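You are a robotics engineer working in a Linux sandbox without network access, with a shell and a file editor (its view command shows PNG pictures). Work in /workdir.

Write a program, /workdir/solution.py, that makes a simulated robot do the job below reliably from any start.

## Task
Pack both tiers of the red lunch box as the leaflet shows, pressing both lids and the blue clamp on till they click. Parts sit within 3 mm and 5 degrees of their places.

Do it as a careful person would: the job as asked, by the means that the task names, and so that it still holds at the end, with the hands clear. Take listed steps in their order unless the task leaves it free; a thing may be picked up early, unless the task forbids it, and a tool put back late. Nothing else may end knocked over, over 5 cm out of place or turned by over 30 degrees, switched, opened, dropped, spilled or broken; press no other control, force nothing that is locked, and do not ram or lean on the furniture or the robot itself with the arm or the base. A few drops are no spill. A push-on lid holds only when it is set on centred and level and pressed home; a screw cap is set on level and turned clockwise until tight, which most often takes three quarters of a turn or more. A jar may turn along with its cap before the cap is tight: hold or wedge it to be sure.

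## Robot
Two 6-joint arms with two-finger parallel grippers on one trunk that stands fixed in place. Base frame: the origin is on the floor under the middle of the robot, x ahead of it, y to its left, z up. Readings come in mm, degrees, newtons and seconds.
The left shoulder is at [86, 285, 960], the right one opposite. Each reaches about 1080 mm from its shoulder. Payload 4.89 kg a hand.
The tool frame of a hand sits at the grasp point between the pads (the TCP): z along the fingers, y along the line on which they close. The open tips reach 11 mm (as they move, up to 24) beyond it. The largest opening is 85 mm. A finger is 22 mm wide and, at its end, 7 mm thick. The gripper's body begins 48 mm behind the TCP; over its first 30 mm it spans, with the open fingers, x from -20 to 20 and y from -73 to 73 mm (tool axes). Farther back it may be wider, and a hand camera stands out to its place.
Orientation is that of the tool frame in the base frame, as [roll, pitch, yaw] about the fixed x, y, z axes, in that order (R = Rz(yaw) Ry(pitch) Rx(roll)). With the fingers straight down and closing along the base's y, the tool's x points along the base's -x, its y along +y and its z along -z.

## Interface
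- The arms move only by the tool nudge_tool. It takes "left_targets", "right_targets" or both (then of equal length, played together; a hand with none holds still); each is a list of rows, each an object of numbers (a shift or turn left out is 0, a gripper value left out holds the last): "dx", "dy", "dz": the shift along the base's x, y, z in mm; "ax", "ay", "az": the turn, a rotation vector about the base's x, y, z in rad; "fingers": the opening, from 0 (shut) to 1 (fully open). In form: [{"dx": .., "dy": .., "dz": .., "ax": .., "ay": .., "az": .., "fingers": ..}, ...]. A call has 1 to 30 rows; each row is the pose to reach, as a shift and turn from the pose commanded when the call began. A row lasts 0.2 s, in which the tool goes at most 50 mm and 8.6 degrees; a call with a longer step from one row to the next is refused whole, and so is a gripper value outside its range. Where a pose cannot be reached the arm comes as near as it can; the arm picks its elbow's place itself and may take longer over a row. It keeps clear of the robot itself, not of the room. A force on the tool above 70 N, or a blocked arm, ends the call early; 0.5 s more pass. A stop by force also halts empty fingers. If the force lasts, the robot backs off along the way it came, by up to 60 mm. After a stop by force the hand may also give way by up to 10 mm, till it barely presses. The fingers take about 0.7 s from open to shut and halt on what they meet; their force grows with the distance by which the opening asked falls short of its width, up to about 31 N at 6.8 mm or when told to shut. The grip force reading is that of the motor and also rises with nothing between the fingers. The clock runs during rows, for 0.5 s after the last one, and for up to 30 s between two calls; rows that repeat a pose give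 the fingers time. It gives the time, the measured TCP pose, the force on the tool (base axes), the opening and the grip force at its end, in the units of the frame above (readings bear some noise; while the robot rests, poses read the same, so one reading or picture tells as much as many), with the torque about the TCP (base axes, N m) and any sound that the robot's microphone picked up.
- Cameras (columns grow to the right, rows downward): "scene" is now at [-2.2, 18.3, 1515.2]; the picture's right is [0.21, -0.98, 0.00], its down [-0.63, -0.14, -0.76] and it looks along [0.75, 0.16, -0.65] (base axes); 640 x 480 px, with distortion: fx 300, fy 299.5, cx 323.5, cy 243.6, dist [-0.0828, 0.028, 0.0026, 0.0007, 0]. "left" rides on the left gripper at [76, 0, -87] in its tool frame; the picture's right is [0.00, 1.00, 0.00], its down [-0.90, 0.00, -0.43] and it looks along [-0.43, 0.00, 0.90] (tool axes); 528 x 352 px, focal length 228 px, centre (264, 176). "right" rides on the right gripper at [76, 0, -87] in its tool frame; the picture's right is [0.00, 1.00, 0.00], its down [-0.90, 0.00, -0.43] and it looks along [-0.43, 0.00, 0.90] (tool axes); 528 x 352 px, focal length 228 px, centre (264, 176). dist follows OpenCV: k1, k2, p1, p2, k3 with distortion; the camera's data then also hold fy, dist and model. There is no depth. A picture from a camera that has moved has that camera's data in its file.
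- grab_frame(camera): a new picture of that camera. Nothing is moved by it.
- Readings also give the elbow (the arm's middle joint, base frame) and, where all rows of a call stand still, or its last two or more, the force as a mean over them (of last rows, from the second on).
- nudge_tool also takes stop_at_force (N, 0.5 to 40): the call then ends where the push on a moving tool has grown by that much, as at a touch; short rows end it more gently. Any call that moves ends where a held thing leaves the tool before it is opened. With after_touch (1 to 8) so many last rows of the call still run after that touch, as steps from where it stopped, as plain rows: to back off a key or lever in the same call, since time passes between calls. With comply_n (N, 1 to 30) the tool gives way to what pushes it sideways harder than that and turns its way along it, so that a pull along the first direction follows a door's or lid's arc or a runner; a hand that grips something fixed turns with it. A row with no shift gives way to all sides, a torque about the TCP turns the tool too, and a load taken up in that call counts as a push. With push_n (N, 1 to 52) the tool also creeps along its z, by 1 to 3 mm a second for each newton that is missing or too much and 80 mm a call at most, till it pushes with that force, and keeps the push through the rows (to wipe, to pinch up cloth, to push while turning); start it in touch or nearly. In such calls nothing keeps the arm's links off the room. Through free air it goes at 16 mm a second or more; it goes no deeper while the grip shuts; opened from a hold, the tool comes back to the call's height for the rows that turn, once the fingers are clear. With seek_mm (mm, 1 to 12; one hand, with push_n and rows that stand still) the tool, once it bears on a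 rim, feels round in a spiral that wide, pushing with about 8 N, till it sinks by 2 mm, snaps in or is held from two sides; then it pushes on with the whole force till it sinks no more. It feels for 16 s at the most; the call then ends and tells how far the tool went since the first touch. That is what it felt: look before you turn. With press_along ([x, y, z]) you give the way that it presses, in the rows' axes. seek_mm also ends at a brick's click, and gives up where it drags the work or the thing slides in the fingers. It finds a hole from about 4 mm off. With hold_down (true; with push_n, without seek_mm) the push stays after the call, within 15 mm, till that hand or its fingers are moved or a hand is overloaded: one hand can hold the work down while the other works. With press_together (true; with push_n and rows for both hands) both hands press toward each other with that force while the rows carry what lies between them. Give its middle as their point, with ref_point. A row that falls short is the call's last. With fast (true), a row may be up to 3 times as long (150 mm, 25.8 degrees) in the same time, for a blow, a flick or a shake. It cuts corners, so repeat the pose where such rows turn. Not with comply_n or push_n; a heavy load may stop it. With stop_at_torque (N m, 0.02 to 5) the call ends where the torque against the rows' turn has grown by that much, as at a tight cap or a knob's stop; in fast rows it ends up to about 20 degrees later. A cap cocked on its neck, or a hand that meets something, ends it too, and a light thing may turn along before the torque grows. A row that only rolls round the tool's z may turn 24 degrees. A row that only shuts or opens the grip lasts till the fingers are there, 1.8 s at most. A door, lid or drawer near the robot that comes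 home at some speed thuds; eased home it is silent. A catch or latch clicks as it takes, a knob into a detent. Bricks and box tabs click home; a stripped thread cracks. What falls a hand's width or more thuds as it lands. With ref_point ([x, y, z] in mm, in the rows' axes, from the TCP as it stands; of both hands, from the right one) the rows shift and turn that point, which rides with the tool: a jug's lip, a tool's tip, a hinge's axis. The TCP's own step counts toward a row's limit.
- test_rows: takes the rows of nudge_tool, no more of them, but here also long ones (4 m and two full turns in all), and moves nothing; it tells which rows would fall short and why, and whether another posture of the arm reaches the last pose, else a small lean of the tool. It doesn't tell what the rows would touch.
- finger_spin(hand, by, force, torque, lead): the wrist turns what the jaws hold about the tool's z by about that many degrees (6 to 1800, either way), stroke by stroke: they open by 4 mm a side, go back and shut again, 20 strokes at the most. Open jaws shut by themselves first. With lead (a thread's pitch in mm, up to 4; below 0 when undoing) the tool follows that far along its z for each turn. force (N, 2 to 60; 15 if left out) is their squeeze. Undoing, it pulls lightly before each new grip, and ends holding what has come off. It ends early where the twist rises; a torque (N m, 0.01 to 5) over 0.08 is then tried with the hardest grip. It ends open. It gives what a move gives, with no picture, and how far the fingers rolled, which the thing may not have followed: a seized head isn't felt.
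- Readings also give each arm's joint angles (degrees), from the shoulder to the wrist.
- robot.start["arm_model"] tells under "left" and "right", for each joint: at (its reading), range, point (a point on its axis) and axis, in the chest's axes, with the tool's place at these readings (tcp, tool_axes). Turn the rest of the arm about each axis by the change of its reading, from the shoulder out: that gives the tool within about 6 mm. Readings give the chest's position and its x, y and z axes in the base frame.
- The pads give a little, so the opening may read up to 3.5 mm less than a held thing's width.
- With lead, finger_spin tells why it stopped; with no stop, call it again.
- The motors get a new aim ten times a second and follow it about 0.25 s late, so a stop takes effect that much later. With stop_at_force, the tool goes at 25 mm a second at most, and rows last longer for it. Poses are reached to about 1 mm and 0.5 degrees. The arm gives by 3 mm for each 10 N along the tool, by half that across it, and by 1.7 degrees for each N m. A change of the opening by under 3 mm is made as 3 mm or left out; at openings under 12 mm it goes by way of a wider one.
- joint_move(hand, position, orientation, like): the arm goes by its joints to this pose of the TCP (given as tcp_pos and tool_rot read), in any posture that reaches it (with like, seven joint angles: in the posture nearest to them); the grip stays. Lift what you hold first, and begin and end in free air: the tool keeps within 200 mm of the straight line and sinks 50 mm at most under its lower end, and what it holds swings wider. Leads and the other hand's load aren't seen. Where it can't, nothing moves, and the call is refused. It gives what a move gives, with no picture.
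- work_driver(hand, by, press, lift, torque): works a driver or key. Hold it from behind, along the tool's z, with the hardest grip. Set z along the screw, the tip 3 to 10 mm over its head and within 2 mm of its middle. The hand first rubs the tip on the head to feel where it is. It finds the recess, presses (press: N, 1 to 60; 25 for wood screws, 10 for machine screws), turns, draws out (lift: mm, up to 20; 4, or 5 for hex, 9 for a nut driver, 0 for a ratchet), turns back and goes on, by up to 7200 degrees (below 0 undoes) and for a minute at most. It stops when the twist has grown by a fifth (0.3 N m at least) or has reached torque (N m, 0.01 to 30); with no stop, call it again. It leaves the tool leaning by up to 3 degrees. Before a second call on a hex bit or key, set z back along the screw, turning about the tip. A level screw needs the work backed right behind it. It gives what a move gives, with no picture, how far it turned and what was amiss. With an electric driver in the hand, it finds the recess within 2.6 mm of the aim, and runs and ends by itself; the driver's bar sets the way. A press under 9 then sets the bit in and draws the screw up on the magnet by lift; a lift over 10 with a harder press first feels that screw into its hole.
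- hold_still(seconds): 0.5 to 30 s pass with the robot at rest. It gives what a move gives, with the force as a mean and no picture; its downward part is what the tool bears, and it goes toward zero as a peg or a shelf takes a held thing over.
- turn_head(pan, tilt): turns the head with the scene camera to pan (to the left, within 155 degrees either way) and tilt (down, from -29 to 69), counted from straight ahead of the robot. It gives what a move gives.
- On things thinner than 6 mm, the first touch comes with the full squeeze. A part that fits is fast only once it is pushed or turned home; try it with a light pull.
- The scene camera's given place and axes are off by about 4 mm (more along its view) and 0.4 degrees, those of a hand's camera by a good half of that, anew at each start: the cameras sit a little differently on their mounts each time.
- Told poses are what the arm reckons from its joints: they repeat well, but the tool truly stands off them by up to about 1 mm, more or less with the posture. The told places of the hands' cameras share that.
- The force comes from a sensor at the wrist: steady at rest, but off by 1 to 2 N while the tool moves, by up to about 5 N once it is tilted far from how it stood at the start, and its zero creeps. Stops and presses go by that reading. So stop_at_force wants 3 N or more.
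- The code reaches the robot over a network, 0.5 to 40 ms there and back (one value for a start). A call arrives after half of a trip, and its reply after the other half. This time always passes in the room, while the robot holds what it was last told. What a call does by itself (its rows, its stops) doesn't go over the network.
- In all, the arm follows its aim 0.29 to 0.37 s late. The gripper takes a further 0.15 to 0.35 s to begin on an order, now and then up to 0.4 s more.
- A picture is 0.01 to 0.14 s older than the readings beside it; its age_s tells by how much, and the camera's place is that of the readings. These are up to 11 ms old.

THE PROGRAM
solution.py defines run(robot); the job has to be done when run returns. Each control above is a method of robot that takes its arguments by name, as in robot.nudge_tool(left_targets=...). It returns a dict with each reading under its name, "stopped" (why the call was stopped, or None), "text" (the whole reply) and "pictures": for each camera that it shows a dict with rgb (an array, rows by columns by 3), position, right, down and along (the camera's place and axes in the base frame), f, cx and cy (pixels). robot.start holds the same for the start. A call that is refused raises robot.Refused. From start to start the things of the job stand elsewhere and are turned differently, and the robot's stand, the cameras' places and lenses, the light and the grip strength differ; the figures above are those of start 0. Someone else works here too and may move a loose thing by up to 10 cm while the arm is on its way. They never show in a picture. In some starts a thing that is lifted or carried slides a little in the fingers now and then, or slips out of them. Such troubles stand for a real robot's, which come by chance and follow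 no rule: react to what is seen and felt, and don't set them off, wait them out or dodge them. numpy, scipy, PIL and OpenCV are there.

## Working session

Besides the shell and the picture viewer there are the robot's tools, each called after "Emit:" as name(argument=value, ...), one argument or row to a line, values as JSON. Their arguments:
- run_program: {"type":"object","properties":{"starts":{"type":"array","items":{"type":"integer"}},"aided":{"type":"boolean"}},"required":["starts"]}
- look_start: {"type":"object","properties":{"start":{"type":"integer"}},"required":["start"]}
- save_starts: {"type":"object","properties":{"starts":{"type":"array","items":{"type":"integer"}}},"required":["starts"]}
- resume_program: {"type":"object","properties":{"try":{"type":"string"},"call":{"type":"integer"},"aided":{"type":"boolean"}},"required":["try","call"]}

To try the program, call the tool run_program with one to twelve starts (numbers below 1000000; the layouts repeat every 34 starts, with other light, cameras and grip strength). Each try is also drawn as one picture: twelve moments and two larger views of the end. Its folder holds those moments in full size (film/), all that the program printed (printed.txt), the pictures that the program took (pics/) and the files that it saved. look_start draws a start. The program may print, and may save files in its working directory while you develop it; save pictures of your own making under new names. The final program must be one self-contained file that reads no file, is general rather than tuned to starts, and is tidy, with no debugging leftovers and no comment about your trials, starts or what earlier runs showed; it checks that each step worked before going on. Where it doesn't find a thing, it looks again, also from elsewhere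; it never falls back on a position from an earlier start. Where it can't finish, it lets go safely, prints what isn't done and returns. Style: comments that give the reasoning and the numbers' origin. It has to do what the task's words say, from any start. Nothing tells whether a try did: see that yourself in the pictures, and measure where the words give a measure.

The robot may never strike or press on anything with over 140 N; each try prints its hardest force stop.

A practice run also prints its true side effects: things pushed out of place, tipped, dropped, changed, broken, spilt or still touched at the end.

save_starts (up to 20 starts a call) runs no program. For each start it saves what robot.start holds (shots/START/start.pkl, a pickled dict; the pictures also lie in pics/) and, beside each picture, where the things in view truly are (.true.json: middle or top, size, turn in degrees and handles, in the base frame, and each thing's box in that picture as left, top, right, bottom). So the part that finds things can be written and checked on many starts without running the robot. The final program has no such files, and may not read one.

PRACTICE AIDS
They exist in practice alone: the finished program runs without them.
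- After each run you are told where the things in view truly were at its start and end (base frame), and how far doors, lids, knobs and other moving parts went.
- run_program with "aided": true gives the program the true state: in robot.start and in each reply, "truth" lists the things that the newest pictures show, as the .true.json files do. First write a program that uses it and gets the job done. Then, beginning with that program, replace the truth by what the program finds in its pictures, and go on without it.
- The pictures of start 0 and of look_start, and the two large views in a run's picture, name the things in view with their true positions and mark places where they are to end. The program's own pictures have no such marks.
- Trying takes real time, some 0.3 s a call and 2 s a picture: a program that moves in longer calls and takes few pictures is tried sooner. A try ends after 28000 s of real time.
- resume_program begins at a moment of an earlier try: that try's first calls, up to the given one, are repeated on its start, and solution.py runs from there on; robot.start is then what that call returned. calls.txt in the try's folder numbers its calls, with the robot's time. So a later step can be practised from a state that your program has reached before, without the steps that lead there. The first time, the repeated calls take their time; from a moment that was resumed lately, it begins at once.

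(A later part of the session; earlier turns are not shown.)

```bash
cd /workdir; cat src/g_job.py
```

```text
# ------------------------------------------------------------------- the job

class Place:
    """Where the leaflet wants one part: on which base, where along and across the box
    and turned how, and how high its bottom then is over the table."""

    def __init__(self, shape, base, x, y, yaw, level):
        self.shape, self.base, self.level = shape, base, TABLE + level
        self.local = pose((x, y, 0), turn(Z * yaw))
        self.thing, self.done, self.tries = None, False, 0

    def pose(self, base):
        place = base.pose @ self.local
        return pose(np.r_[place[:2, 3], self.level + self.shape.half[2]], place[:3, :3])


def leaflet():
    """The leaflet's steps in their order.  x runs along the box toward the end with the
    ribs; the places were measured on the leaflet's drawings, with the box as the scale."""
    return [Place(shape, base, x, y, yaw, level) for shape, base, level, yaw, spots in (
        (DIVIDER, BOX, 4, 90, [(26, 0)]),
        (ROLL, BOX, 4, 90, [(-65, 0), (-29.8, 0), (5.4, 0)]),
        (TOAST, BOX, 4, 90, [(41.7, 0), (68.6, 0)]),
        (INNER_LID, BOX, 39, 0, [(0, 0)]),
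        (TIER, INNER_LID, 53, 0, [(0, 0)]),
        (SALAD, TIER, 62.5, 0, [(-58.2, 0)]),
        (STEW, TIER, 62.5, 0, [(58.2, 0)]),
        (OMELETTE, TIER, 62.5, 0, [(0, 35.4), (0, 12.4)]),
        (SAUSAGE, TIER, 62.5, 0, [(0, -11.8), (0, -35.2)]),
        (BROCCOLI, TIER, 62.5, 0, [(-55.2, 36), (55.2, 36)]),
        (TOMATO, TIER, 62.5, 0, [(-55.2, -36), (55.2, -36)]),
        (LID, TIER, 92, 0, [(0, 0)]),
        (CLAMP, LID, 9.2, 90, [(0, 0)])) for x, y in spots]


CLICKING = (INNER_LID, LID, CLAMP)
# The left camera's places (x, y), headings and slants that show its half of the table
# from three sides; the right one's are mirrored.
SURVEY = ((780, 440, 90, 25), (780, 230, 90, 25), (740, 30, 80, 25), (700, 120, 10, 30), (540, 110, 0, 30),
          (560, 450, 0, 30), (720, 430, 0, 30), (780, 560, -90, 25), (780, 300, -90, 25), (720, 80, -70, 30))


class Job:
    def __init__(self, robot):
        self.table = Table()
        self.arms = [Arm(robot, side, self.table) for side in ('left', 'right')]
        self.active = self.arms[0]
        self.places = leaflet()
        self.surveys = 0

    def use(self, arm):
        """Only one arm at a time is over the table."""
        for other in self.arms:
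            if other is not arm:
                other.park()
        self.active = arm
        return arm

    def base_of(self, place):
        return self.table.of(place.base)[0]

    # ---- looking

    def survey(self):
        """Pictures of the whole table, each time from somewhat different places."""
        shift = np.array(((0, 0, 0), (30, 60, -25), (-20, -60, -25))[self.surveys % 3])
        self.surveys += 1
        views = []
        for arm in self.arms:
            self.use(arm).set_fingers(OPEN)
            for x, y, course, slant in SURVEY:
                eye = (np.array([x, y, 1050]) + shift) * (1, arm.sign, 1)
                arm.travel(arm.within_reach([arm.viewpoint(eye, arm.sign * course, slant)])[0])
                views.append(arm.look())
        return views

    def take_stock(self):
        for arm in self.arms:
            arm.park()
        views = self.survey()
        for arm in self.arms:
            greys = np.vstack([view.greys()[1] for view in views if view.camera is arm.camera])
            arm.camera.balance = np.median(greys / greys.mean(1, keepdims=True), 0).astype(np.float32)
        if self.table.take_stock(views):
            views += self.survey()
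            self.table.find_stock(views)
        if not self.table.of(BOX):
            raise Trouble('the lunch box is not to be seen')
        self.table.face_box(views)
        for arm in self.arms[::-1]:
            self.touch_table(arm)
            for view in views:
                if view.camera is arm.camera:
                    view.tool = shifted(view.tool, Z * arm.bias)
                    view.update()
        self.table.calibrate(views)

    def touch_table(self, arm):
        """Ties the arm's heights to the table, by a touch on a free spot near the box."""
        room = self.table.room(self.table.without(self.table.board))
        merit = np.minimum(room, 60) - np.linalg.norm(MAP[..., :2] - self.table.of(BOX)[0].middle[:2], axis=2) / 20
        merit += np.minimum(spare_reach(arm, MAP + Z * (TABLE + 60)) - 20, 0)
        spot = MAP[np.unravel_index(np.argmax(merit), merit.shape)]
        level, space = float(self.table.ground(spot)), arm.space()
        tools = [pose(spot + Z * (level + tip_reach(16)), turn(Z * yaw) @ turn(Y * 180)) for yaw in range(-90, 91, 30)]
        tool = max(tools, key=lambda tool: space.shaft(arm, tool, 16, ROOMY) - arm.strain(tool))
        self.use(arm).set_fingers(16)
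        arm.travel(shifted(tool, Z * 20))
        if not arm.go(shifted(tool, Z * -10), 2, stop_at_force=4):
            raise Trouble('the table is lower than it looks')
        arm.go(shifted(arm.aim, Z * -2.5), pressing=True)
        bias = level + tip_reach(arm.opening) - arm.tool[2, 3]
        arm.rise(25)
        if abs(bias) < 3:       # the arm's reckoning is better than that, so something lay in the way
            arm.bias = bias
            arm.tool = arm.aim = shifted(arm.tool, Z * bias)

    def looker(self, thing):
        """The arm that reaches the thing best, with a preference for the one at work."""
        return self.use(max(self.arms, key=lambda arm: min(spare_reach(arm, thing.middle), 60) + 25 * (arm is self.active)))

    def inspect(self, thing):
        """Measures a thing from close by.  If it isn't where it was, looks ever farther afield."""
        for attempt in range(4):
            arm = self.looker(thing)
            views = arm.look_at(thing, 3 if thing.shape in (ROLL, TOAST, BROCCOLI) else 2)
            self.table.notice(views, thing)
            if self.table.locate(thing, views, 15) and support(thing, views[-1:], self.table.without(thing)) > 0.2:
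                return views
            print(f'The {thing.shape.name} is not where it was; looking for it.')
            if not (attempt < 2 and self.table.locate(thing, arm.look_at(thing, 3, 130), 160)):
                views = self.survey()
                self.table.notice(views, thing)
                self.table.locate(thing, views, 1e4)
        raise Trouble(f'the {thing.shape.name} is not to be found')

    # ---- handling

    def take(self, thing, move):
        arm, grip = self.use(move.arm), move.grip
        space = self.table.space(thing, thing.pose)
        tool = move.start @ grip.tool
        arm.set_fingers(space.widest(arm, tool, grip.width))
        arm.travel(arm.within_reach([tool @ pose(Z * -35)])[0])

        # A last look: someone may have moved it, and this arm's own camera knows best.
        views, before, others = [arm.look()], thing.pose, self.table.without(thing)
        fit([thing], views, [leeway((2, 2, 0.5), (0.5, 0.5, 2))], others, (5, 3, 2, 1.5))
        if support(thing, views, others) < 0.2:
            thing.pose = before
            raise Mishap(f'the {thing.shape.name} has gone from under the hand')
        tool = thing.pose @ inverse(before) @ tool
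        arm.go(tool @ pose(Z * -25))
        if arm.go(tool, 4, stop_at_force=6):
            arm.go(tool @ pose(Z * -35))
            raise Mishap(f'the fingers met something beside the {thing.shape.name}')
        arm.set_fingers(grip.ask)
        if not grip.ask and abs(arm.opening - grip.width) > 1.6:
            self.let_go(arm, grip.width + 10, 35)
            raise Mishap(f'the fingers missed the {thing.shape.name}')
        arm.load, arm.hold, arm.grip = thing, inverse(grip.tool), grip
        thing.packed = False
        arm.rise(float(space.lift(thing.corners()[:, 2].min())))

    def let_go(self, arm, opening, lift):
        arm.load = None
        arm.set_fingers(opening)
        arm.rise(lift)

    def measure_load(self, arm):
        """Finds how the part really sits in the hand, and returns a view of the rest."""
        thing, view = arm.load, arm.look()
        around, others = view.ignoring(thing), self.table.without(thing)
        # Flat pads square up a flat part, but anything may swivel between them.
        twist = (0.3, 6, 1) if thing.shape.form == 'flat' else (0.1, 0.1, 0.1) if thing.shape is TOMATO else (2, 4, 3)
        results, before = [], thing.pose
        for sag in (0, 5, 10):
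            thing.pose = shifted(before, Z * -sag)
            fit([thing], [view], [leeway((3, 0.7, 1), twist, arm.tool[:3, :3])], others, (10, 6, 4, 3, 2, 1.5))
            results.append((support(thing, [view], others) - sag / 100, thing.pose))
        thing.score, thing.pose = max(results, key=lambda result: result[0])
        if thing.score < 0.2:
            thing.pose = before
            raise Mishap(f'the {thing.shape.name} does not sit in the hand as it should')
        arm.hold = inverse(arm.tool) @ thing.pose
        return around

    @staticmethod
    def tool_for(arm, goal):
        """The tool pose that puts the load at the goal; round food may face any way."""
        if arm.load.shape.form == 'round':
            planned = goal @ arm.grip.tool
            held = planned @ arm.hold
            goal = pose(goal[:3, 3], turn_onto(held[:3, 2], goal[:3, 2]) @ held[:3, :3])
        return goal @ inverse(arm.hold)

    def put(self, arm, goal, place=None):
        """Sets the load down at the goal, which is its place or a free spot."""
        thing = arm.load
        lift = Z * self.table.space(thing, goal).lift(moved(goal, thing.shape.corners)[:, 2].min())
        views = []
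        if place and thing.shape in (INNER_LID, TIER, LID):
            # It will hide its base, so that is measured from both sides first.  The hand keeps
            # its attitude, which makes the camera's errors the same for both.
            for side in (-1, 1):
                tool = shifted(self.tool_for(arm, goal), lift + 15 * Z + side * 125 * goal[:3, 1])
                arm.travel(arm.within_reach([tool])[0])
                views.append(arm.look().ignoring(thing))
        arm.travel(shifted(self.tool_for(arm, goal), lift))
        views.append(self.measure_load(arm))
        if place:
            base = self.base_of(place)
            relative = inverse(base.pose) @ goal
            if not self.table.follow(base, views):
                raise Mishap(f'the {base.shape.name} is not where it was')
            goal = base.pose @ relative
        else:
            self.table.notice(views, thing)
        tool, space = self.tool_for(arm, goal), self.table.space(thing, goal)
        if place and space.shaft(arm, tool, arm.grip.width + SNUG) < -1.5:
            raise Mishap(f'the {thing.shape.name} has shifted too far in the hand')
        arm.go(arm.within_reach([shifted(tool, lift)])[0])
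        if place and thing.shape.form == 'flat':
            self.seat(arm, tool, place)
        else:
            arm.go(shifted(tool, Z * -0.3), 3, stop_at_force=4)
            if arm.tool[2, 3] - tool[2, 3] > 4:
                arm.rise(lift[2])
                raise Mishap(f'the {thing.shape.name} met something on its way down')
        self.let_go(arm, space.widest(arm, arm.tool, arm.grip.width), lift[2])
        thing.packed = place is not None
        if place and thing.shape in (*CLICKING, TIER):
            thing.pose = place.pose(self.base_of(place))

    def seat(self, arm, tool, place):
        """Lowers a rigid part into its place, with about half a millimetre of play."""
        clicks = arm.clicks
        for step in range(14):
            arm.go(shifted(tool, Z * -1), 1.5, stop_at_force=4)
            above = arm.tool[2, 3] - tool[2, 3]
            if above < 3:
                break
            change = self.feel(arm, above, step)
            arm.go(shifted(arm.tool, Z * 3))
            tool = change @ tool
            arm.go(pose(np.r_[tool[:2, 3], arm.tool[2, 3]], tool[:3, :3]))
        else:
            arm.rise(30)
            raise Mishap(f'the {place.shape.name} does not go in')
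        if place.shape in CLICKING:
            while arm.clicks == clicks and arm.force[2] < 38 and arm.aim[2, 3] > tool[2, 3] - 18:
                arm.go(shifted(arm.aim, Z * -2), pressing=True)
            if arm.clicks == clicks:
                arm.rise(30)
                raise Mishap(f'the {place.shape.name} does not click')
            arm.go(shifted(arm.aim, Z * (arm.tool[2, 3] - arm.aim[2, 3])))

    @staticmethod
    def feel(arm, above, step):
        """Presses lightly on whatever is in the way.  The torque tells where the part bears;
        returns the small motion that takes that spot off its obstacle."""
        force, torque, thing = arm.force, arm.torque, arm.load
        arm.go(shifted(arm.aim, Z * -2.5), pressing=True)
        force, torque = arm.force - force, (arm.torque - torque) * 1000
        if force[2] < 1:
            return np.eye(4)
        lever = np.cross(Z, torque + (thing.corners()[:, 2].min() - arm.tool[2, 3]) * -np.cross(Z, force)) / force[2]
        x, y, _ = moved(inverse(thing.pose), arm.tool[:3, 3] + lever)
        if thing.shape is DIVIDER:      # on the box's rim, else on its ribs
            away = -np.sign(x) * X if above > 38 else (-1) ** step * (1 + step // 2) * Y
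        elif thing.shape is CLAMP:      # on the lid, else on the box's lugs
            away = np.sign(x) * X if above > 40 else -np.sign(y) * Y
        else:
            near = np.abs([x, y]) / thing.shape.half[:2]
            away = -np.sign([x, y, 0]) * np.r_[near > 0.8 * near.max(), 0]
        return pose(0.6 * thing.pose[:3, :3] @ away * (1, 1, 0))

    # ---- deciding

    def takers(self, place):
        """The arms that reach the place."""
        point = place.pose(self.base_of(place))[:3, 3] + Z * 70
        return [arm for arm in self.arms if spare_reach(arm, point) > 0] or self.arms

    def direct(self, thing, start, place, ignored=()):
        goal = place.pose(self.base_of(place))
        return best_move(self.arms, Thing(thing.shape, start), [(twin, 0) for twin in twins(thing.shape, goal)],
                         self.table.space(thing, start, ignored), self.table.space(thing, goal, ignored))

    def aside(self, thing, takers, keep_clear=(), ignored=()):
        goals = resting_goals(self.table, thing, free_spots(self.table, thing, self.arms, takers, keep_clear))
        return best_move(self.arms, thing, goals, self.table.space(thing, thing.pose, ignored),
                         Space(self.table, self.table.without(thing))) if goals else None

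    def plan(self, thing, place, ignored=()):
        """The next move toward a place, and whether it gets there.  A detour by a free spot
        is worth it where it saves much leaning or squeezing."""
        direct = self.direct(thing, thing.pose, place, ignored)
        if direct and direct.cost < 11:
            return direct, True
        detour = self.aside(thing, self.takers(place), ignored=ignored)
        if detour and angle(detour.goal[:3, 2], Z) < 5:
            then = self.direct(thing, detour.goal, place, ignored)
            if not then or (direct and direct.cost < detour.cost + then.cost + 3):
                return direct, True
        return (direct, True) if direct and (not detour or direct.cost < detour.cost) else (detour, False)

    def carry(self, thing, move, place=None):
        if not move:
            raise Mishap(f'there is no way to move the {thing.shape.name}')
        self.take(thing, move)
        self.put(move.arm, move.goal, place)

    def make_room(self, thing, place):
        """Moves away a loose neighbour that keeps the hand from the thing or its place."""
        goal = Thing(thing.shape, place.pose(self.base_of(place)))
        loose = sorted((other for other in self.table.without(thing)[2:] if not other.packed), key=lambda other: min(
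            cKDTree(other.cloud()).query([thing.middle + 30 * Z, goal.middle + 60 * Z])[0]))
        for count in range(1, min(len(loose), 4) + 1):
            if self.plan(thing, place, loose[:count])[0]:
                blocker = loose[count - 1]
                self.inspect(blocker)
                self.carry(blocker, self.aside(blocker, self.arms, [Thing(LID, thing.pose), Thing(BOARD, goal.pose)]))
                return
        raise Mishap(f'the {thing.shape.name} cannot be gripped')

    def draw_box_near(self):
        """Makes the next move toward having the box within reach; returns whether it is."""
        box = self.table.of(BOX)[0]
        goal, in_way = nearer_box(self.table, self.arms, [place for place in self.places if not place.done])
        if np.allclose(goal, box.pose):
            return True
        thing = min(in_way, key=lambda thing: thing.tilt, default=box)
        self.inspect(thing)
        if in_way:
            self.carry(thing, self.aside(thing, self.arms, [Thing(BOX, goal @ pose(shift)) for shift in block((-12, 12), (-12, 12), [0])]))
        else:
            self.carry(box, best_move(self.arms, box, [(goal, 0)], self.table.space(box, box.pose), self.table.space(box, goal)))
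            box.packed = True
            self.inspect(box)
        return False

    def recover(self):
        """Empties the hand after a mishap."""
        arm = self.active
        if arm.load:
            thing = arm.load
            spots = free_spots(self.table, thing, [arm], [arm])
            end = End(arm, arm.space(), thing.shape, resting_goals(self.table, thing, spots), [arm.grip])
            goal = end.best(0, 1e3)[1]
            tool = self.tool_for(arm, goal)
            arm.travel(shifted(tool, Z * 30))
            arm.go(tool, 3, stop_at_force=4)
            self.let_go(arm, arm.grip.width + 16, 35)

    def misplaced(self, place, allowed):
        thing, goal = place.thing, place.pose(self.base_of(place))
        offset = thing.middle - goal[:3, 3]
        turned = {TOMATO: 0, SAUSAGE: mismatch(SAUSAGE, thing.pose, goal), BROCCOLI: thing.tilt / 8}.get(
            thing.shape, max(mismatch(thing.shape, thing.pose, goal), thing.tilt))
        return length(offset[:2]) > allowed or abs(offset[2]) > 2.5 or turned > 1.7 * allowed

    def choose(self, place):
        """Of the loose parts of its kind, the one that lies best."""
        for _ in range(3):
            loose = [thing for thing in self.table.of(place.shape) if all(thing is not other.thing for other in self.places)]
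            if loose:
                return min(loose, key=lambda thing: thing.tilt + length(thing.middle - self.base_of(place).middle) / 20)
            self.table.find_stock(self.survey())
        raise Trouble(f'no {place.shape.name} is to be found')

    def work_on(self, place):
        """Looks at the place's part, and makes the next move if it isn't in place."""
        thing = place.thing = place.thing or self.choose(place)
        views = self.inspect(thing)
        if thing.packed and not self.misplaced(place, min(1.7 + 0.3 * place.tries, 2.7)):
            place.done = True
            self.recheck(place, views)
            return
        place.tries += 1
        move, arrives = self.plan(thing, place)
        if not move:
            self.make_room(thing, place)
            return
        self.carry(thing, move, place if arrives else None)
        place.done = arrives and thing.shape in (*CLICKING, TIER)

    def recheck(self, place, views):
        """The fingers may have nudged what was packed before."""
        for other in self.places:
            if other.done and other.base is place.base and other is not place:
                others = self.table.without(other.thing)
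                if in_view(other.thing, views, others):
                    fit([other.thing], views, [leeway((3, 3, 0.3), (1, 1, 4))], others, (5, 3, 2, 1.5))
                    other.done = not self.misplaced(other, 2.7)

    def pack(self):
        self.take_stock()
        for _ in range(8):
            try:
                if self.draw_box_near():
                    break
            except Mishap as mishap:
                print(f'Trying again: {mishap}.')
                self.recover()
        while open_places := [place for place in self.places if not place.done]:
            place = open_places[0]
            if place.tries >= 10:
                raise Trouble(f'the {place.shape.name} does not get into its place')
            try:
                self.work_on(place)
            except Mishap as mishap:
                print(f'Trying again: {mishap}.')
                self.recover()


def run(robot):
    job = Job(robot)
    try:
        job.pack()
        print('The lunch box is packed and closed.')
    except Trouble as trouble:
        print(f'Stopping: {trouble}. Not done:', ', '.join(place.shape.name for place in job.places if not place.done))
    for arm in job.arms:
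        arm.park()
```

```bash
cd /workdir; cat dev/hooks.py dev/build.py dev/data.py dev/ed.py; ls runs dev
```

```text
# ======================= development hooks (not part of the final program)
import pickle, time, traceback
np.set_printoptions(suppress=True, precision=1, linewidth=200)
_NAME = {'lunch box': BOX, 'box divider': DIVIDER, 'side dish tier': TIER, 'rice roll': ROLL, 'sesame toast finger': TOAST, 'salad cup': SALAD, 'stew cup': STEW, 'omelette slice': OMELETTE, 'small sausage': SAUSAGE, 'cherry tomato': TOMATO, 'broccoli floret': BROCCOLI}
_S = dict(truth=[], calls=0, pics=0, t=0, events=[], job=None, seen={}, verbose=False, last=None)


class _Robot:
    def __init__(self, robot):
        self._r = robot; self.start = robot.start; self.Refused = robot.Refused

    def __getattr__(self, name):
        f = getattr(self._r, name)

        def call(**kw):
            rep = f(**kw); _S['calls'] += 1; _S['last'] = rep
            if name == 'grab_frame':
                _S['pics'] += 1; _S['truth'] = rep.get('truth') or []
            _S['t'] = rep.get('time_s', _S['t'])
            if rep.get('heard') or (rep.get('stopped') and 'as much as was asked' not in rep['stopped']):
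                log('   !', rep.get('heard'), (rep.get('stopped') or '')[:200])
            return rep
        return call


def log(*a):
    print(f"[{_S['calls']} {_S['t']:.0f}s]", *a, flush=True)


def _true(thing):
    c = [t for t in _S['truth'] if _NAME.get(t['name']) is thing.shape]
    return min(c, key=lambda t: length(thing.middle - t['centre'])) if c else None


def _err(thing):
    t = _true(thing)
    if not t:
        return '(no truth)'
    sh = thing.shape
    y = t['yaw'] + (90 if sh in (ROLL, TOAST, DIVIDER) else 0)
    dy = (heading(thing.pose[:3, 0]) - y + 90) % 180 - 90 if sh.form != 'round' else 0
    return f"err {thing.middle - t['centre']} yaw {dy:.1f} tilt {thing.tilt:.0f}/{t['tilt']}"


def _event(kind, thing, views, **more):
    job = _S['job']
    _S['events'].append(dict(kind=kind, call=_S['calls'], subject=job.table.things.index(thing) if thing in job.table.things else None,
        things=[(t.shape.name, t.pose, t.packed) for t in job.table.things], truth=_S['truth'],
        views=[(v.number, v.side, v.tool, v.opening) for v in views], **more))


def _wrap(cls, name):
    def deco(g):
        f = getattr(cls, name)
        static = isinstance(cls.__dict__[name], staticmethod)
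        h = lambda *a, **k: g(f, *a, **k)
        setattr(cls, name, staticmethod(h) if static else h)
    return deco


@_wrap(Arm, 'look')
def _(f, arm):
    v = f(arm); v.number, v.side, v.opening = _S['calls'], arm.side, arm.opening
    _S['view'] = v
    return v


@_wrap(Job, 'take_stock')
def _(f, job):
    _S['job'] = job; f(job)
    log('stock', ' '.join(f'{t.shape.name[:3]}{t.score:.2f}' for t in job.table.things), 'bias', [round(a.bias, 2) for a in job.arms], [a.camera.error for a in job.arms])


@_wrap(Table, 'locate')
def _(f, table, thing, views, radius):
    _event('locate', thing, views, radius=radius); before = thing.pose
    r = f(table, thing, views, radius)
    s = ''
    if thing.shape in (ROLL, TOAST):
        s = np.array([seeds(Thing(thing.shape, thing.pose @ pose(axes=turn(X * a))), views, table.without(thing)) for a in (0, 90, 180, 270)])
    log(f'  locate {thing.shape.name} r{radius} {r} at {thing.middle} s{thing.score:.2f} moved {length(thing.middle - before[:3, 3]):.1f}', _err(thing), s)
    return r


@_wrap(Table, 'follow')
def _(f, table, base, views):
    _event('follow', base, views); before = base.pose
    r = f(table, base, views)
    log(f'  follow {base.shape.name} s{base.score:.2f} moved {base.middle - before[:3, 3]} {heading(base.pose[:3, 0]) - heading(before[:3, 0]):.2f}', _err(base))
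    return r


@_wrap(Job, 'carry')
def _(f, job, thing, move, place=None):
    if move:
        a, b = move.start @ move.grip.tool, move.goal @ move.grip.tool
        log(f'MOVE {thing.shape.name} {move.arm.side} -> {"place" if place else move.goal[:3, 3]} c{move.cost:.1f} g{move.grip.cost:.1f} w{move.grip.width:.0f} lean {angle(a[:3, 2], -Z):.0f}>{angle(b[:3, 2], -Z):.0f} tilt {thing.tilt:.0f}>{angle(move.goal[:3, 2], Z):.0f}')
    return f(job, thing, move, place)


@_wrap(Job, 'take')
def _(f, job, thing, move):
    f(job, thing, move); arm = move.arm
    log(f'  took: opening {arm.opening} grip {_S["last"][arm.side + "_grasp_force"]} F {arm.force}')


@_wrap(Job, 'measure_load')
def _(f, job, arm):
    before, thing = arm.hold, arm.load
    try:
        return f(job, arm)
    finally:
        now = thing.pose; thing.pose = arm.tool @ before; _event('load', thing, [_S['view']]); thing.pose = now
        log(f'  in hand s{thing.score:.2f} shift {arm.hold[:3, 3] - before[:3, 3]} turn {turn_vector(arm.hold[:3, :3] @ before[:3, :3].T)} opening {arm.opening}', _err(thing))


@_wrap(Job, 'feel')
def _(f, arm, above, step):
    F, T = arm.force, arm.torque
    r = f(arm, above, step)
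    log(f'  feel above {above:.1f} F {F}>{arm.force} T {T * 100}>{arm.torque * 100} -> {arm.load.pose[:3, :3].T @ r[:3, 3]}')
    return r


@_wrap(Job, 'seat')
def _(f, job, arm, tool, place):
    try:
        f(job, arm, tool, place)
    finally:
        log(f'  seated at {place.pose(job.base_of(place))[:3, :3].T @ (arm.tool[:3, 3] - tool[:3, 3])} F {arm.force}')


@_wrap(Job, 'let_go')
def _(f, job, arm, opening, lift):
    log(f'  let go at bottom {arm.load.corners()[:, 2].min() - TABLE if arm.load else 0:.1f} F {arm.force} opening {arm.opening}>{opening:.1f}')
    f(job, arm, opening, lift)


@_wrap(Job, 'misplaced')
def _(f, job, place, allowed):
    r = f(job, place, allowed); thing = place.thing; base = job.base_of(place); goal = place.pose(base)
    t, b = _true(thing), _true(base); s = ''
    if t and b:
        a = min((b['yaw'], b['yaw'] + 180), key=lambda a: -turn(Z * a)[:, 0] @ base.pose[:3, 0])
        s = f"TRUE {turn(Z * -a) @ (np.array(t['centre']) - b['centre']) * (1, 1, 0) - place.local[:3, 3]} tilt {t['tilt']}"
    if r or not place.done:
        log(f'  check {thing.shape.name} {"OFF" if r else "ok"} {base.pose[:3, :3].T @ (thing.middle - goal[:3, 3])} turn {mismatch(thing.shape, thing.pose, goal):.1f}', s)
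    return r


_run = run


def run(robot):
    t0 = time.time()
    try:
        _run(_Robot(robot))
    except Exception:
        traceback.print_exc(); print(traceback.format_exc())
    job = _S['job']
    if job:
        pickle.dump(dict(events=_S['events'], inside=job.table.inside, edge=job.table.edge,
                         cameras={a.side: a.camera.__dict__ for a in job.arms}), open('events.pkl', 'wb'))
    log('END pics', _S['pics'], 'real', round(time.time() - t0), 'cpu', round(time.process_time()))
import sys,glob
src=''.join(open(f).read() for f in sorted(glob.glob('/workdir/src/*.py')))
for extra in sys.argv[1:]:
    src+=open(f'/workdir/dev/{extra}.py').read()
compile(src,'solution.py','exec'); open('/workdir/solution.py','w').write(src); print(len(src.splitlines()),'lines')
import sys,pickle,glob,time,cv2,numpy as np
import os
src=''.join(open(f).read() for f in sorted(glob.glob('/workdir/src/*.py')))
if not os.path.exists("/workdir/dev/sol.py") or open("/workdir/dev/sol.py").read()!=src: open("/workdir/dev/sol.py","w").write(src)
from sol import *
import sol
def mkview(f,cam):
    p=pickle.load(open(f,'rb')); v=View(p['rgb'],cam,pose(p['tcp'],p['R']),p['w']); v.picture=p; v.name=os.path.basename(f)[:-4]; return v
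def mkcam(f):
    p=pickle.load(open(f,'rb')); return Camera(p,pose(p['tcp'],p['R']))
def survey(s):
    cams={k:mkcam(f'/workdir/runs/008_start{s}/sv_{k}_0.pkl') for k in ('left','right')}; vs=[]
    for k in cams:
        l=[mkview(f'/workdir/runs/008_start{s}/sv_{k}_{i}.pkl',cams[k]) for i in range(10)]
        g=np.vstack([v.greys()[1] for v in l]); cams[k].balance=np.median(g/g.mean(1,keepdims=True),0).astype(np.float32); vs+=l
    return cams,vs,pickle.load(open(f'/workdir/runs/008_start{s}/scene.pkl','rb'))['truth']
def draw(v,things,S=2,others=None):
    im=cv2.resize((255*(v.rgb/255.)**.75).astype(np.uint8),None,fx=S,fy=S,interpolation=cv2.INTER_CUBIC)
    for t in things:
        for u in seen_edges(t,v,[o for o in (things if others is None else others) if o is not t])[1]:
            cv2.circle(im,tuple((((u+.5)*S-.5)*16).astype(int)),10,(0,255,255),-1,cv2.LINE_AA,4)
    return im
def crop(v,t,things,size=200,margin=1.25):
    c=v.project(t.middle); h=t.shape.radius*margin*v.focal/((t.middle-v.eye)@v.axes[2])+3; S=size/2/h
    A=np.array([[S,0,size/2-c[0]*S],[0,S,size/2-c[1]*S]]); im=cv2.warpAffine((255*(v.rgb/255.)**.75).astype(np.uint8),A,(size,size),flags=cv2.INTER_CUBIC)
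    for u in seen_edges(t,v,[o for o in things if o is not t])[1]: cv2.circle(im,tuple(((u*S+A[:,2])*16).astype(int)),10,(0,255,255),-1,cv2.LINE_AA,4)
    return im
def sheet(ims,cols,out='/workdir/tmp/a.png'):
    ims=list(ims)
    while len(ims)%cols: ims.append(ims[0]*0)
    cv2.imwrite(out,np.vstack([np.hstack(ims[i:i+cols]) for i in range(0,len(ims),cols)])[:,:,::-1])
def sub(f,a,b):
    f='/workdir/src/'+f if '/' not in f else f
    s=open(f).read(); assert s.count(a)==1,(f,a,s.count(a)); open(f,'w').write(s.replace(a,b))
dev:
all.sh
build.py
data.py
ed.py
explib.py
hooks.py
m1.py
m2.py
m3.py
meas.py
sol.py
survey_prog.py
t1.py
t10.py
t11.py
t12.py
t13.py
t2.py
t3.py
t4.py
t5.py
t6.py
t7.py
t8.py
t9.py

runs:
002_start1
004_start28
005_start28
006_start28
007_start28
008_start34
008_start35
008_start36
008_start37
008_start38
008_start39
008_start40
008_start41
008_start42
008_start43
008_start44
008_start45
009_start28
010_start28
011_start28
012_start34
012_start36
012_start37
012_start38
```

```bash
cd /workdir; ls runs/012_start34 runs/012_start34/film; cat runs/012_start36/printed.txt | cut -c1-230 | head -90; ls tmp | head -50
```

```text
runs/012_start34:
calls.txt
events.pkl
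film
film.png
pics
printed.txt
solution.py

runs/012_start34/film:
00_0s.png
01_25s.png
02_63s.png
03_101s.png
04_130s.png
05_192s.png
06_241s.png
07_344s.png
08_428s.png
09_532s.png
10_732s.png
11_771s.png
[55 118s] stock boa0.52 lea0.48 lun0.80 red0.79 upp0.71 whi0.64 cla0.61 div0.67 sal0.75 ste0.81 ome0.81 ome0.69 toa0.70 toa0.68 ric0.78 ric0.69 ric0.66 tom0.58 tom0.51 sau0.74 sau0.73 bro0.55 bro0.54 bias [np.float64(0.06), np.flo
[61 132s]   locate divider r15 True at [678.4 361.4 747. ] s0.70 moved 0.6 err [ 0.4 -0.6  0. ] yaw 0.1 tilt 0/0 
[61 132s] MOVE divider left -> place c0.0 g0.0 w2 lean 0>0 tilt 0>0
[68 145s]   took: opening 2.8 grip 21.2 F [ 0.   0.2 -0.7]
[70 150s]   in hand s0.66 shift [ 0.1  0.7 -0.3] turn [-0.2  0.9 -0.8] opening 2.8 err [1.  0.2 0.1] yaw 0.5 tilt 1/0
[70 150s]   follow lunch box s0.82 moved [-0.1 -1.9  0. ] 0.03 err [ 0.2 -0.6  0. ] yaw 0.2 tilt 0/0
[73 156s]   feel above 31.2 F [0.2 0.3 0.5]>[-1.4  0.6  4.3] T [-4. -4.  2.]>[ -5. -13.   3.] -> [0.  0.6 0. ]
[77 161s]   feel above 31.4 F [0.2 0.2 0.6]>[-0.9  0.7  3.2] T [-3. -1.  2.]>[ -9. -14.   2.] -> [-0.  -0.6 -0. ]
[81 166s]   feel above 30.9 F [0.2 0.6 0.1]>[-1.4  0.8  5. ] T [-8.  2.  0.]>[-10. -20.   0.] -> [0.  1.2 0. ]
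[85 170s]   feel above 32.8 F [0.5 0.4 0.3]>[0.1 0.2 4. ] T [-9.  6.  0.]>[ 1. 24.  0.] -> [-0.  -1.2  0. ]
[89 175s]   feel above 31.6 F [0.1 0.1 0.5]>[-0.8  0.4  3.5] T [-1.  1.  2.]>[-2. -8.  1.] -> [-0.   1.8 -0. ]
[93 180s]   feel above 33.1 F [0.2 0.  0.8]>[-0.2  0.   4.5] T [-1.  3.  1.]>[ 3. 22.  1.] -> [-0.  -1.8 -0. ]
[97 189s]   seated at [0.1 0.1 0.7] F [0.2 0.2 0.9]
[97 189s]   let go at bottom 4.3 F [0.2 0.2 0.9] opening 2.8>18.0
[104 204s]   follow lunch box s0.83 moved [ 0.  -0.2 -0. ] -0.27 err [ 0.2  0.1 -0. ] yaw -0.1 tilt 0/0
[104 204s]   locate divider r15 True at [772.2 166.1 751. ] s0.63 moved 0.9 err [ 1.2  0.1 -0. ] yaw 0.2 tilt 0/0 
[104 204s]   check divider ok [ 0.1  0.3 -0. ] turn 0.8 TRUE [ 0.2 -0.7 -0. ] tilt 0
[112 222s]   locate rice roll r15 True at [921.2 186.7 745.9] s0.76 moved 2.7 err [ 0.2 -0.3  0.9] yaw -0.1 tilt 1/0 [2.8 1.  1.  1.5]
[112 222s] MOVE rice roll left -> place c1.9 g0.8 w52 lean 1>0 tilt 1>0
[120 240s]   took: opening 46.0 grip 3.0 F [ 0.5  0.6 -0.9]
[122 243s]   in hand s0.56 shift [0.1 0.9 0.6] turn [0.6 0.7 0.1] opening 46.0 err [-0.8  0.6  0.9] yaw -0.5 tilt 1/0
[122 243s]   follow lunch box s0.81 moved [-0.1  0.2 -0. ] 0.02 err [ 0.1  0.3 -0. ] yaw -0.0 tilt 0/0
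[124 249s]   let go at bottom 4.6 F [-0.1  0.3  2. ] opening 46.0>60.0
[135 272s]   follow lunch box s0.76 moved [ 0.2 -0.1  0. ] -0.06 err [0.2 0.2 0. ] yaw -0.1 tilt 0/0
[135 272s]   locate rice roll r15 True at [780.6 256.2 750.1] s0.65 moved 1.0 err [-0.4 -0.8  1.1] yaw -0.2 tilt 1/0 [2.6 1.5 1.  1. ]
[135 272s]   check rice roll ok [0.7 0.6 1.3] turn 1.3 TRUE [-0.4  1.3 -0. ] tilt 0
[142 288s]   locate rice roll r15 True at [799.3  28.1 757.7] s0.81 moved 1.4 err [0.3 0.1 0.7] yaw 0.3 tilt 1/0 [2.8 1.  1.  1.4]
[142 288s] MOVE rice roll left -> place c0.8 g0.0 w52 lean 1>0 tilt 1>0
[150 306s]   took: opening 46.0 grip 2.2 F [ 0.2  0.4 -0.8]
[153 314s]   in hand s0.67 shift [-0.9  0.7  0.4] turn [0.9 0.3 0.5] opening 46.0 err [-0.8  0.6  0.6] yaw -0.5 tilt 1/0
[153 314s]   follow lunch box s0.85 moved [-0.1  0.2 -0. ] -0.06 err [0.2 0.4 0. ] yaw -0.2 tilt 0/0
[155 320s]   let go at bottom 4.7 F [-0.3  0.2  1.9] opening 46.0>62.0
[166 340s]   follow lunch box s0.77 moved [ 0.  -0.3 -0. ] 0.03 err [ 0.2  0.1 -0. ] yaw -0.1 tilt 0/0
[166 340s]   locate rice roll r15 True at [777.1 221.2 749.9] s0.78 moved 0.5 err [0.1 0.2 0.9] yaw 0.1 tilt 2/0 [2.9 1.7 1.  2.6]
[166 340s]   check rice roll ok [0.5 0.3 1.1] turn 1.7 TRUE [ 0.6  0.5 -0. ] tilt 0
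[176 368s]   locate rice roll r15 True at [ 701.9 -288.2  746.4] s0.65 moved 0.1 err [-0.1 -0.2  1.4] yaw -0.5 tilt 1/0 [1.5 0.4 1.  0.3]
[176 368s] MOVE rice roll left -> place c3.4 g0.8 w52 lean 11>10 tilt 1>0
[185 389s]   took: opening 46.0 grip 2.5 F [ 0.7  0.6 -0.5]
[187 394s]   in hand s0.59 shift [-0.6  1.   1.1] turn [0.2 3.8 0.2] opening 46.0 err [ 0.9 -0.1  1. ] yaw -0.6 tilt 4/1
[187 394s]   follow lunch box s0.68 moved [-0.4 -0.1  0. ] -0.16 err [-0.2 -0.1 -0. ] yaw -0.3 tilt 0/0
[189 400s]   let go at bottom 4.7 F [0.5 0.4 2.3] opening 46.4>62.0
[199 418s]   follow lunch box s0.77 moved [0.3 0.1 0. ] 0.14 err [0.1 0.  0. ] yaw -0.1 tilt 0/0
[199 418s]   locate rice roll r15 True at [772.6 186.3 749.5] s0.68 moved 1.4 err [-0.4  0.3  0.5] yaw 0.2 tilt 91/0 [3.4 2.7 2.  1. ]
[199 418s]   check rice roll OFF [ 0.4 -1.   0.7] turn 89.2 TRUE [ 0.7 -0.5 -0. ] tilt 0
[199 418s] MOVE rice roll left -> [648.  264.  745.9] c16.1 g0.0 w52 lean 1>0 tilt 91>90
[206 433s]   took: opening 46.0 grip 1.6 F [ 0.6  0.  -1.5]
[209 441s]   in hand s0.66 shift [ 0.1 -0.8  0.8] turn [-0.5 -0.1 -0.5] opening 46.0 err [-0.4  0.2  0.9] yaw 0.2 tilt 90/1
[211 445s]   let go at bottom 0.3 F [ 0.7  0.  -0.4] opening 46.0>68.0
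[220 462s]   locate rice roll r15 True at [649.  263.5 745.7] s0.79 moved 1.0 err [-0.  -0.5  0.7] yaw 0.2 tilt 0/0 [2.8 1.3 1.  1.7]
[220 462s] MOVE rice roll left -> place c0.8 g0.0 w52 lean 0>0 tilt 0>0
[228 480s]   took: opening 46.0 grip 2.4 F [ 0.6 -0.1 -0.9]
[231 488s]   in hand s0.63 shift [-0.7  0.8  0.2] turn [0.2 0.  0.4] opening 46.0 err [-0.8  0.6  0.2] yaw -0.6 tilt 0/1
[231 488s]   follow lunch box s0.80 moved [ 0.2  0.3 -0. ] 0.11 err [0.3 0.4 0. ] yaw -0.0 tilt 0/0
[233 494s]   let go at bottom 4.6 F [ 0.  -0.2  2. ] opening 46.4>62.0
[243 515s]   follow lunch box s0.70 moved [-0.2 -0.3  0. ] -0.12 err [0.1 0.  0. ] yaw -0.1 tilt 0/0
[243 515s]   locate rice roll r15 True at [775.1 186.9 749.9] s0.68 moved 0.9 err [ 0.1 -0.1  0.9] yaw 1.4 tilt 90/0 [3.3 2.8 5.7 1. ]
[243 515s]   check rice roll OFF [-0.4  1.4  1.1] turn 90.0 TRUE [-0.5  1.4 -0. ] tilt 0
[243 515s] MOVE rice roll left -> [648.  264.  745.9] c16.5 g0.8 w52 lean 0>0 tilt 90>90
[250 528s]   took: opening 46.0 grip 2.1 F [ 0.9 -0.3 -1.2]
[252 533s]   in hand s0.65 shift [0.3 0.9 1.6] turn [ 0.8 -3.8  0. ] opening 46.0 err [-0.1  1.3  0.5] yaw -0.2 tilt 94/0
[254 537s]   let go at bottom 0.3 F [ 1.  -0.1 -0.3] opening 46.4>68.0
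[266 563s]   locate rice roll r15 True at [647.1 263.4 745.7] s0.82 moved 0.9 err [0.1 0.4 0.7] yaw -0.0 tilt 1/0 [2.9 0.9 1.  1.2]
[266 563s] MOVE rice roll left -> place c0.8 g0.0 w52 lean 1>0 tilt 1>0
[274 580s]   took: opening 46.0 grip 2.5 F [ 0.9 -0.3 -1.1]
[276 584s]   in hand s0.66 shift [ 0.3  1.1 -0.2] turn [ 0.2 -0.4  0.6] opening 46.0 err [1.3 0.2 1.4] yaw -0.7 tilt 0/1
[276 584s]   follow lunch box s0.72 moved [-0.1  0.  -0. ] -0.02 err [0. 0. 0.] yaw -0.2 tilt 0/0
[278 590s]   let go at bottom 5.6 F [0.4 0.1 2.4] opening 46.4>62.0
[289 612s]   follow lunch box s0.78 moved [0.2 0.1 0. ] -0.03 err [0.2 0.1 0. ] yaw -0.2 tilt 0/0
[289 612s]   locate rice roll r15 True at [772.6 187.7 749.9] s0.66 moved 1.7 err [0.6 0.7 0.9] yaw -0.5 tilt 90/0 [4.3 2.7 4.4 1. ]
[289 612s]   check rice roll OFF [-0.9 -1.2  1.1] turn 90.0 TRUE [-0.2 -1.6 -0. ] tilt 0
[289 612s] MOVE rice roll left -> [648.  264.  745.9] c16.3 g0.0 w52 lean 0>0 tilt 90>90
[295 624s]    ! None stopped in row 4 (left hand): the held thing left the tool; the commanded pose is now the measured one
[296 626s]    ! None stopped in row 5 (left hand): the held thing left the tool; the commanded pose is now the measured one
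Trying again: the left arm was stopped in row 5 (left hand): the held thing left the tool; the commanded pose is now the measured one.
[299 638s]   let go at bottom 0.1 F [ 1.  -0.4  0. ] opening 44.4>68.0
[308 655s]   locate rice roll r15 False at [647.7 263.9 746.1] s0.66 moved 0.0 err [-133.3    7.9   -2.9] yaw -25.3 tilt 90/0 [0.2 0.1 0.2 1. ]
The rice roll is not where it was; looking for it.
[314 668s]   locate rice roll r160 True at [766.5 193.  760.7] s0.47 moved 139.1 err [-5.5  6.  11.7] yaw 5.4 tilt 35/0 [1.6 1.6 1.  1.6]
[321 681s]   locate rice roll r15 True at [771.9 187.3 749.9] s0.71 moved 13.4 err [-0.1  0.3  0.9] yaw 1.8 tilt 90/0 [1.  2.7 3.5 1. ]
[321 681s] MOVE rice roll left -> [668.  324.  745.9] c16.9 g0.8 w52 lean 0>0 tilt 90>90
[329 701s]   took: opening 45.6 grip 2.3 F [ 0.7 -0.6 -1.5]
[332 709s]   in hand s0.59 shift [0.6 0.9 0.9] turn [ 1.2 -2.2  0.3] opening 45.6 err [-0.2 -0.6  0.5] yaw -0.2 tilt 88/0
[334 713s]   let go at bottom -0.1 F [-0.1 -0.4  1.5] opening 46.0>68.0
[343 729s]   locate rice roll r15 True at [668.9 324.1 745.9] s0.78 moved 0.7 err [-0.1  0.1  0.9] yaw -0.0 tilt 2/0 [3.  1.3 1.  0.9]
[343 729s] MOVE rice roll left -> place c0.8 g0.0 w52 lean 2>0 tilt 2>0
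[351 747s]   took: opening 46.0 grip 2.5 F [ 0.9 -1.  -1.2]
[353 750s]   in hand s0.58 shift [-0.   1.   0.1] turn [ 0.4 -0.3  0.7] opening 46.0 err [-1.3  0.1  0.8] yaw -0.8 tilt 1/3
[353 750s]   follow lunch box s0.81 moved [ 0.1  0.1 -0. ] 0.09 err [0.3 0.2 0. ] yaw -0.1 tilt 0/0
[355 756s]   let go at bottom 4.8 F [ 0.7 -0.5  2.2] opening 46.0>60.0
[365 777s]   follow lunch box s0.72 moved [-0.1 -0.2  0. ] -0.03 err [0.2 0.  0. ] yaw -0.1 tilt 0/0
Q.pkl
a.png
b.png
c.png
cl.py
d.png
geo.py
grip.py
leaf.py
leaf2.py
leaf3.py
leaf4.py
leaf5.py
leaf6.py
leaf7.py
leafH.pkl
mont.py
mont0.png
mont1.png
mont2.png
o1.txt
o2.txt
panel1.png
panel10.png
panel11.png
panel12.png
panel13.png
panel2.png
panel3.png
panel4.png
panel5.png
panel6.png
panel7.png
panel8.png
panel9.png
show.py
stats.py
tab.py
w34.pkl
w35.pkl
w36.pkl
w37.pkl
w38.pkl
w39.pkl
w40.pkl
w41.pkl
w42.pkl
w43.pkl
w44.pkl
w45.pkl
```

View /workdir/start0/pics/000_scene.png

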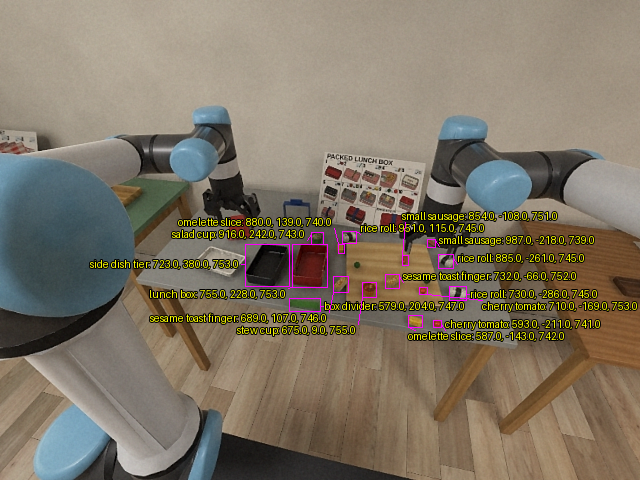

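```bash
cd /workdir/tmp; python -c "
import cv2,numpy as np
ims=[cv2.imread(f'panel{i}.png') for i in range(1,14)]
print([i.shape for i in ims])
ims=[cv2.resize(i,(400,int(400*ims[0].shape[0]/ims[0].shape[1])),interpolation=cv2.INTER_AREA) for i in ims]
while len(ims)%4: ims.append(ims[0]*0)
cv2.imwrite('a.png',np.vstack([np.hstack(ims[i:i+4]) for i in range(0,16,4)]))
"
```

```text
[(900, 840, 3), (900, 840, 3), (900, 840, 3), (900, 840, 3), (900, 840, 3), (900, 840, 3), (900, 840, 3), (900, 840, 3), (900, 840, 3), (900, 840, 3), (900, 840, 3), (900, 1000, 3), (900, 1200, 3)]
```

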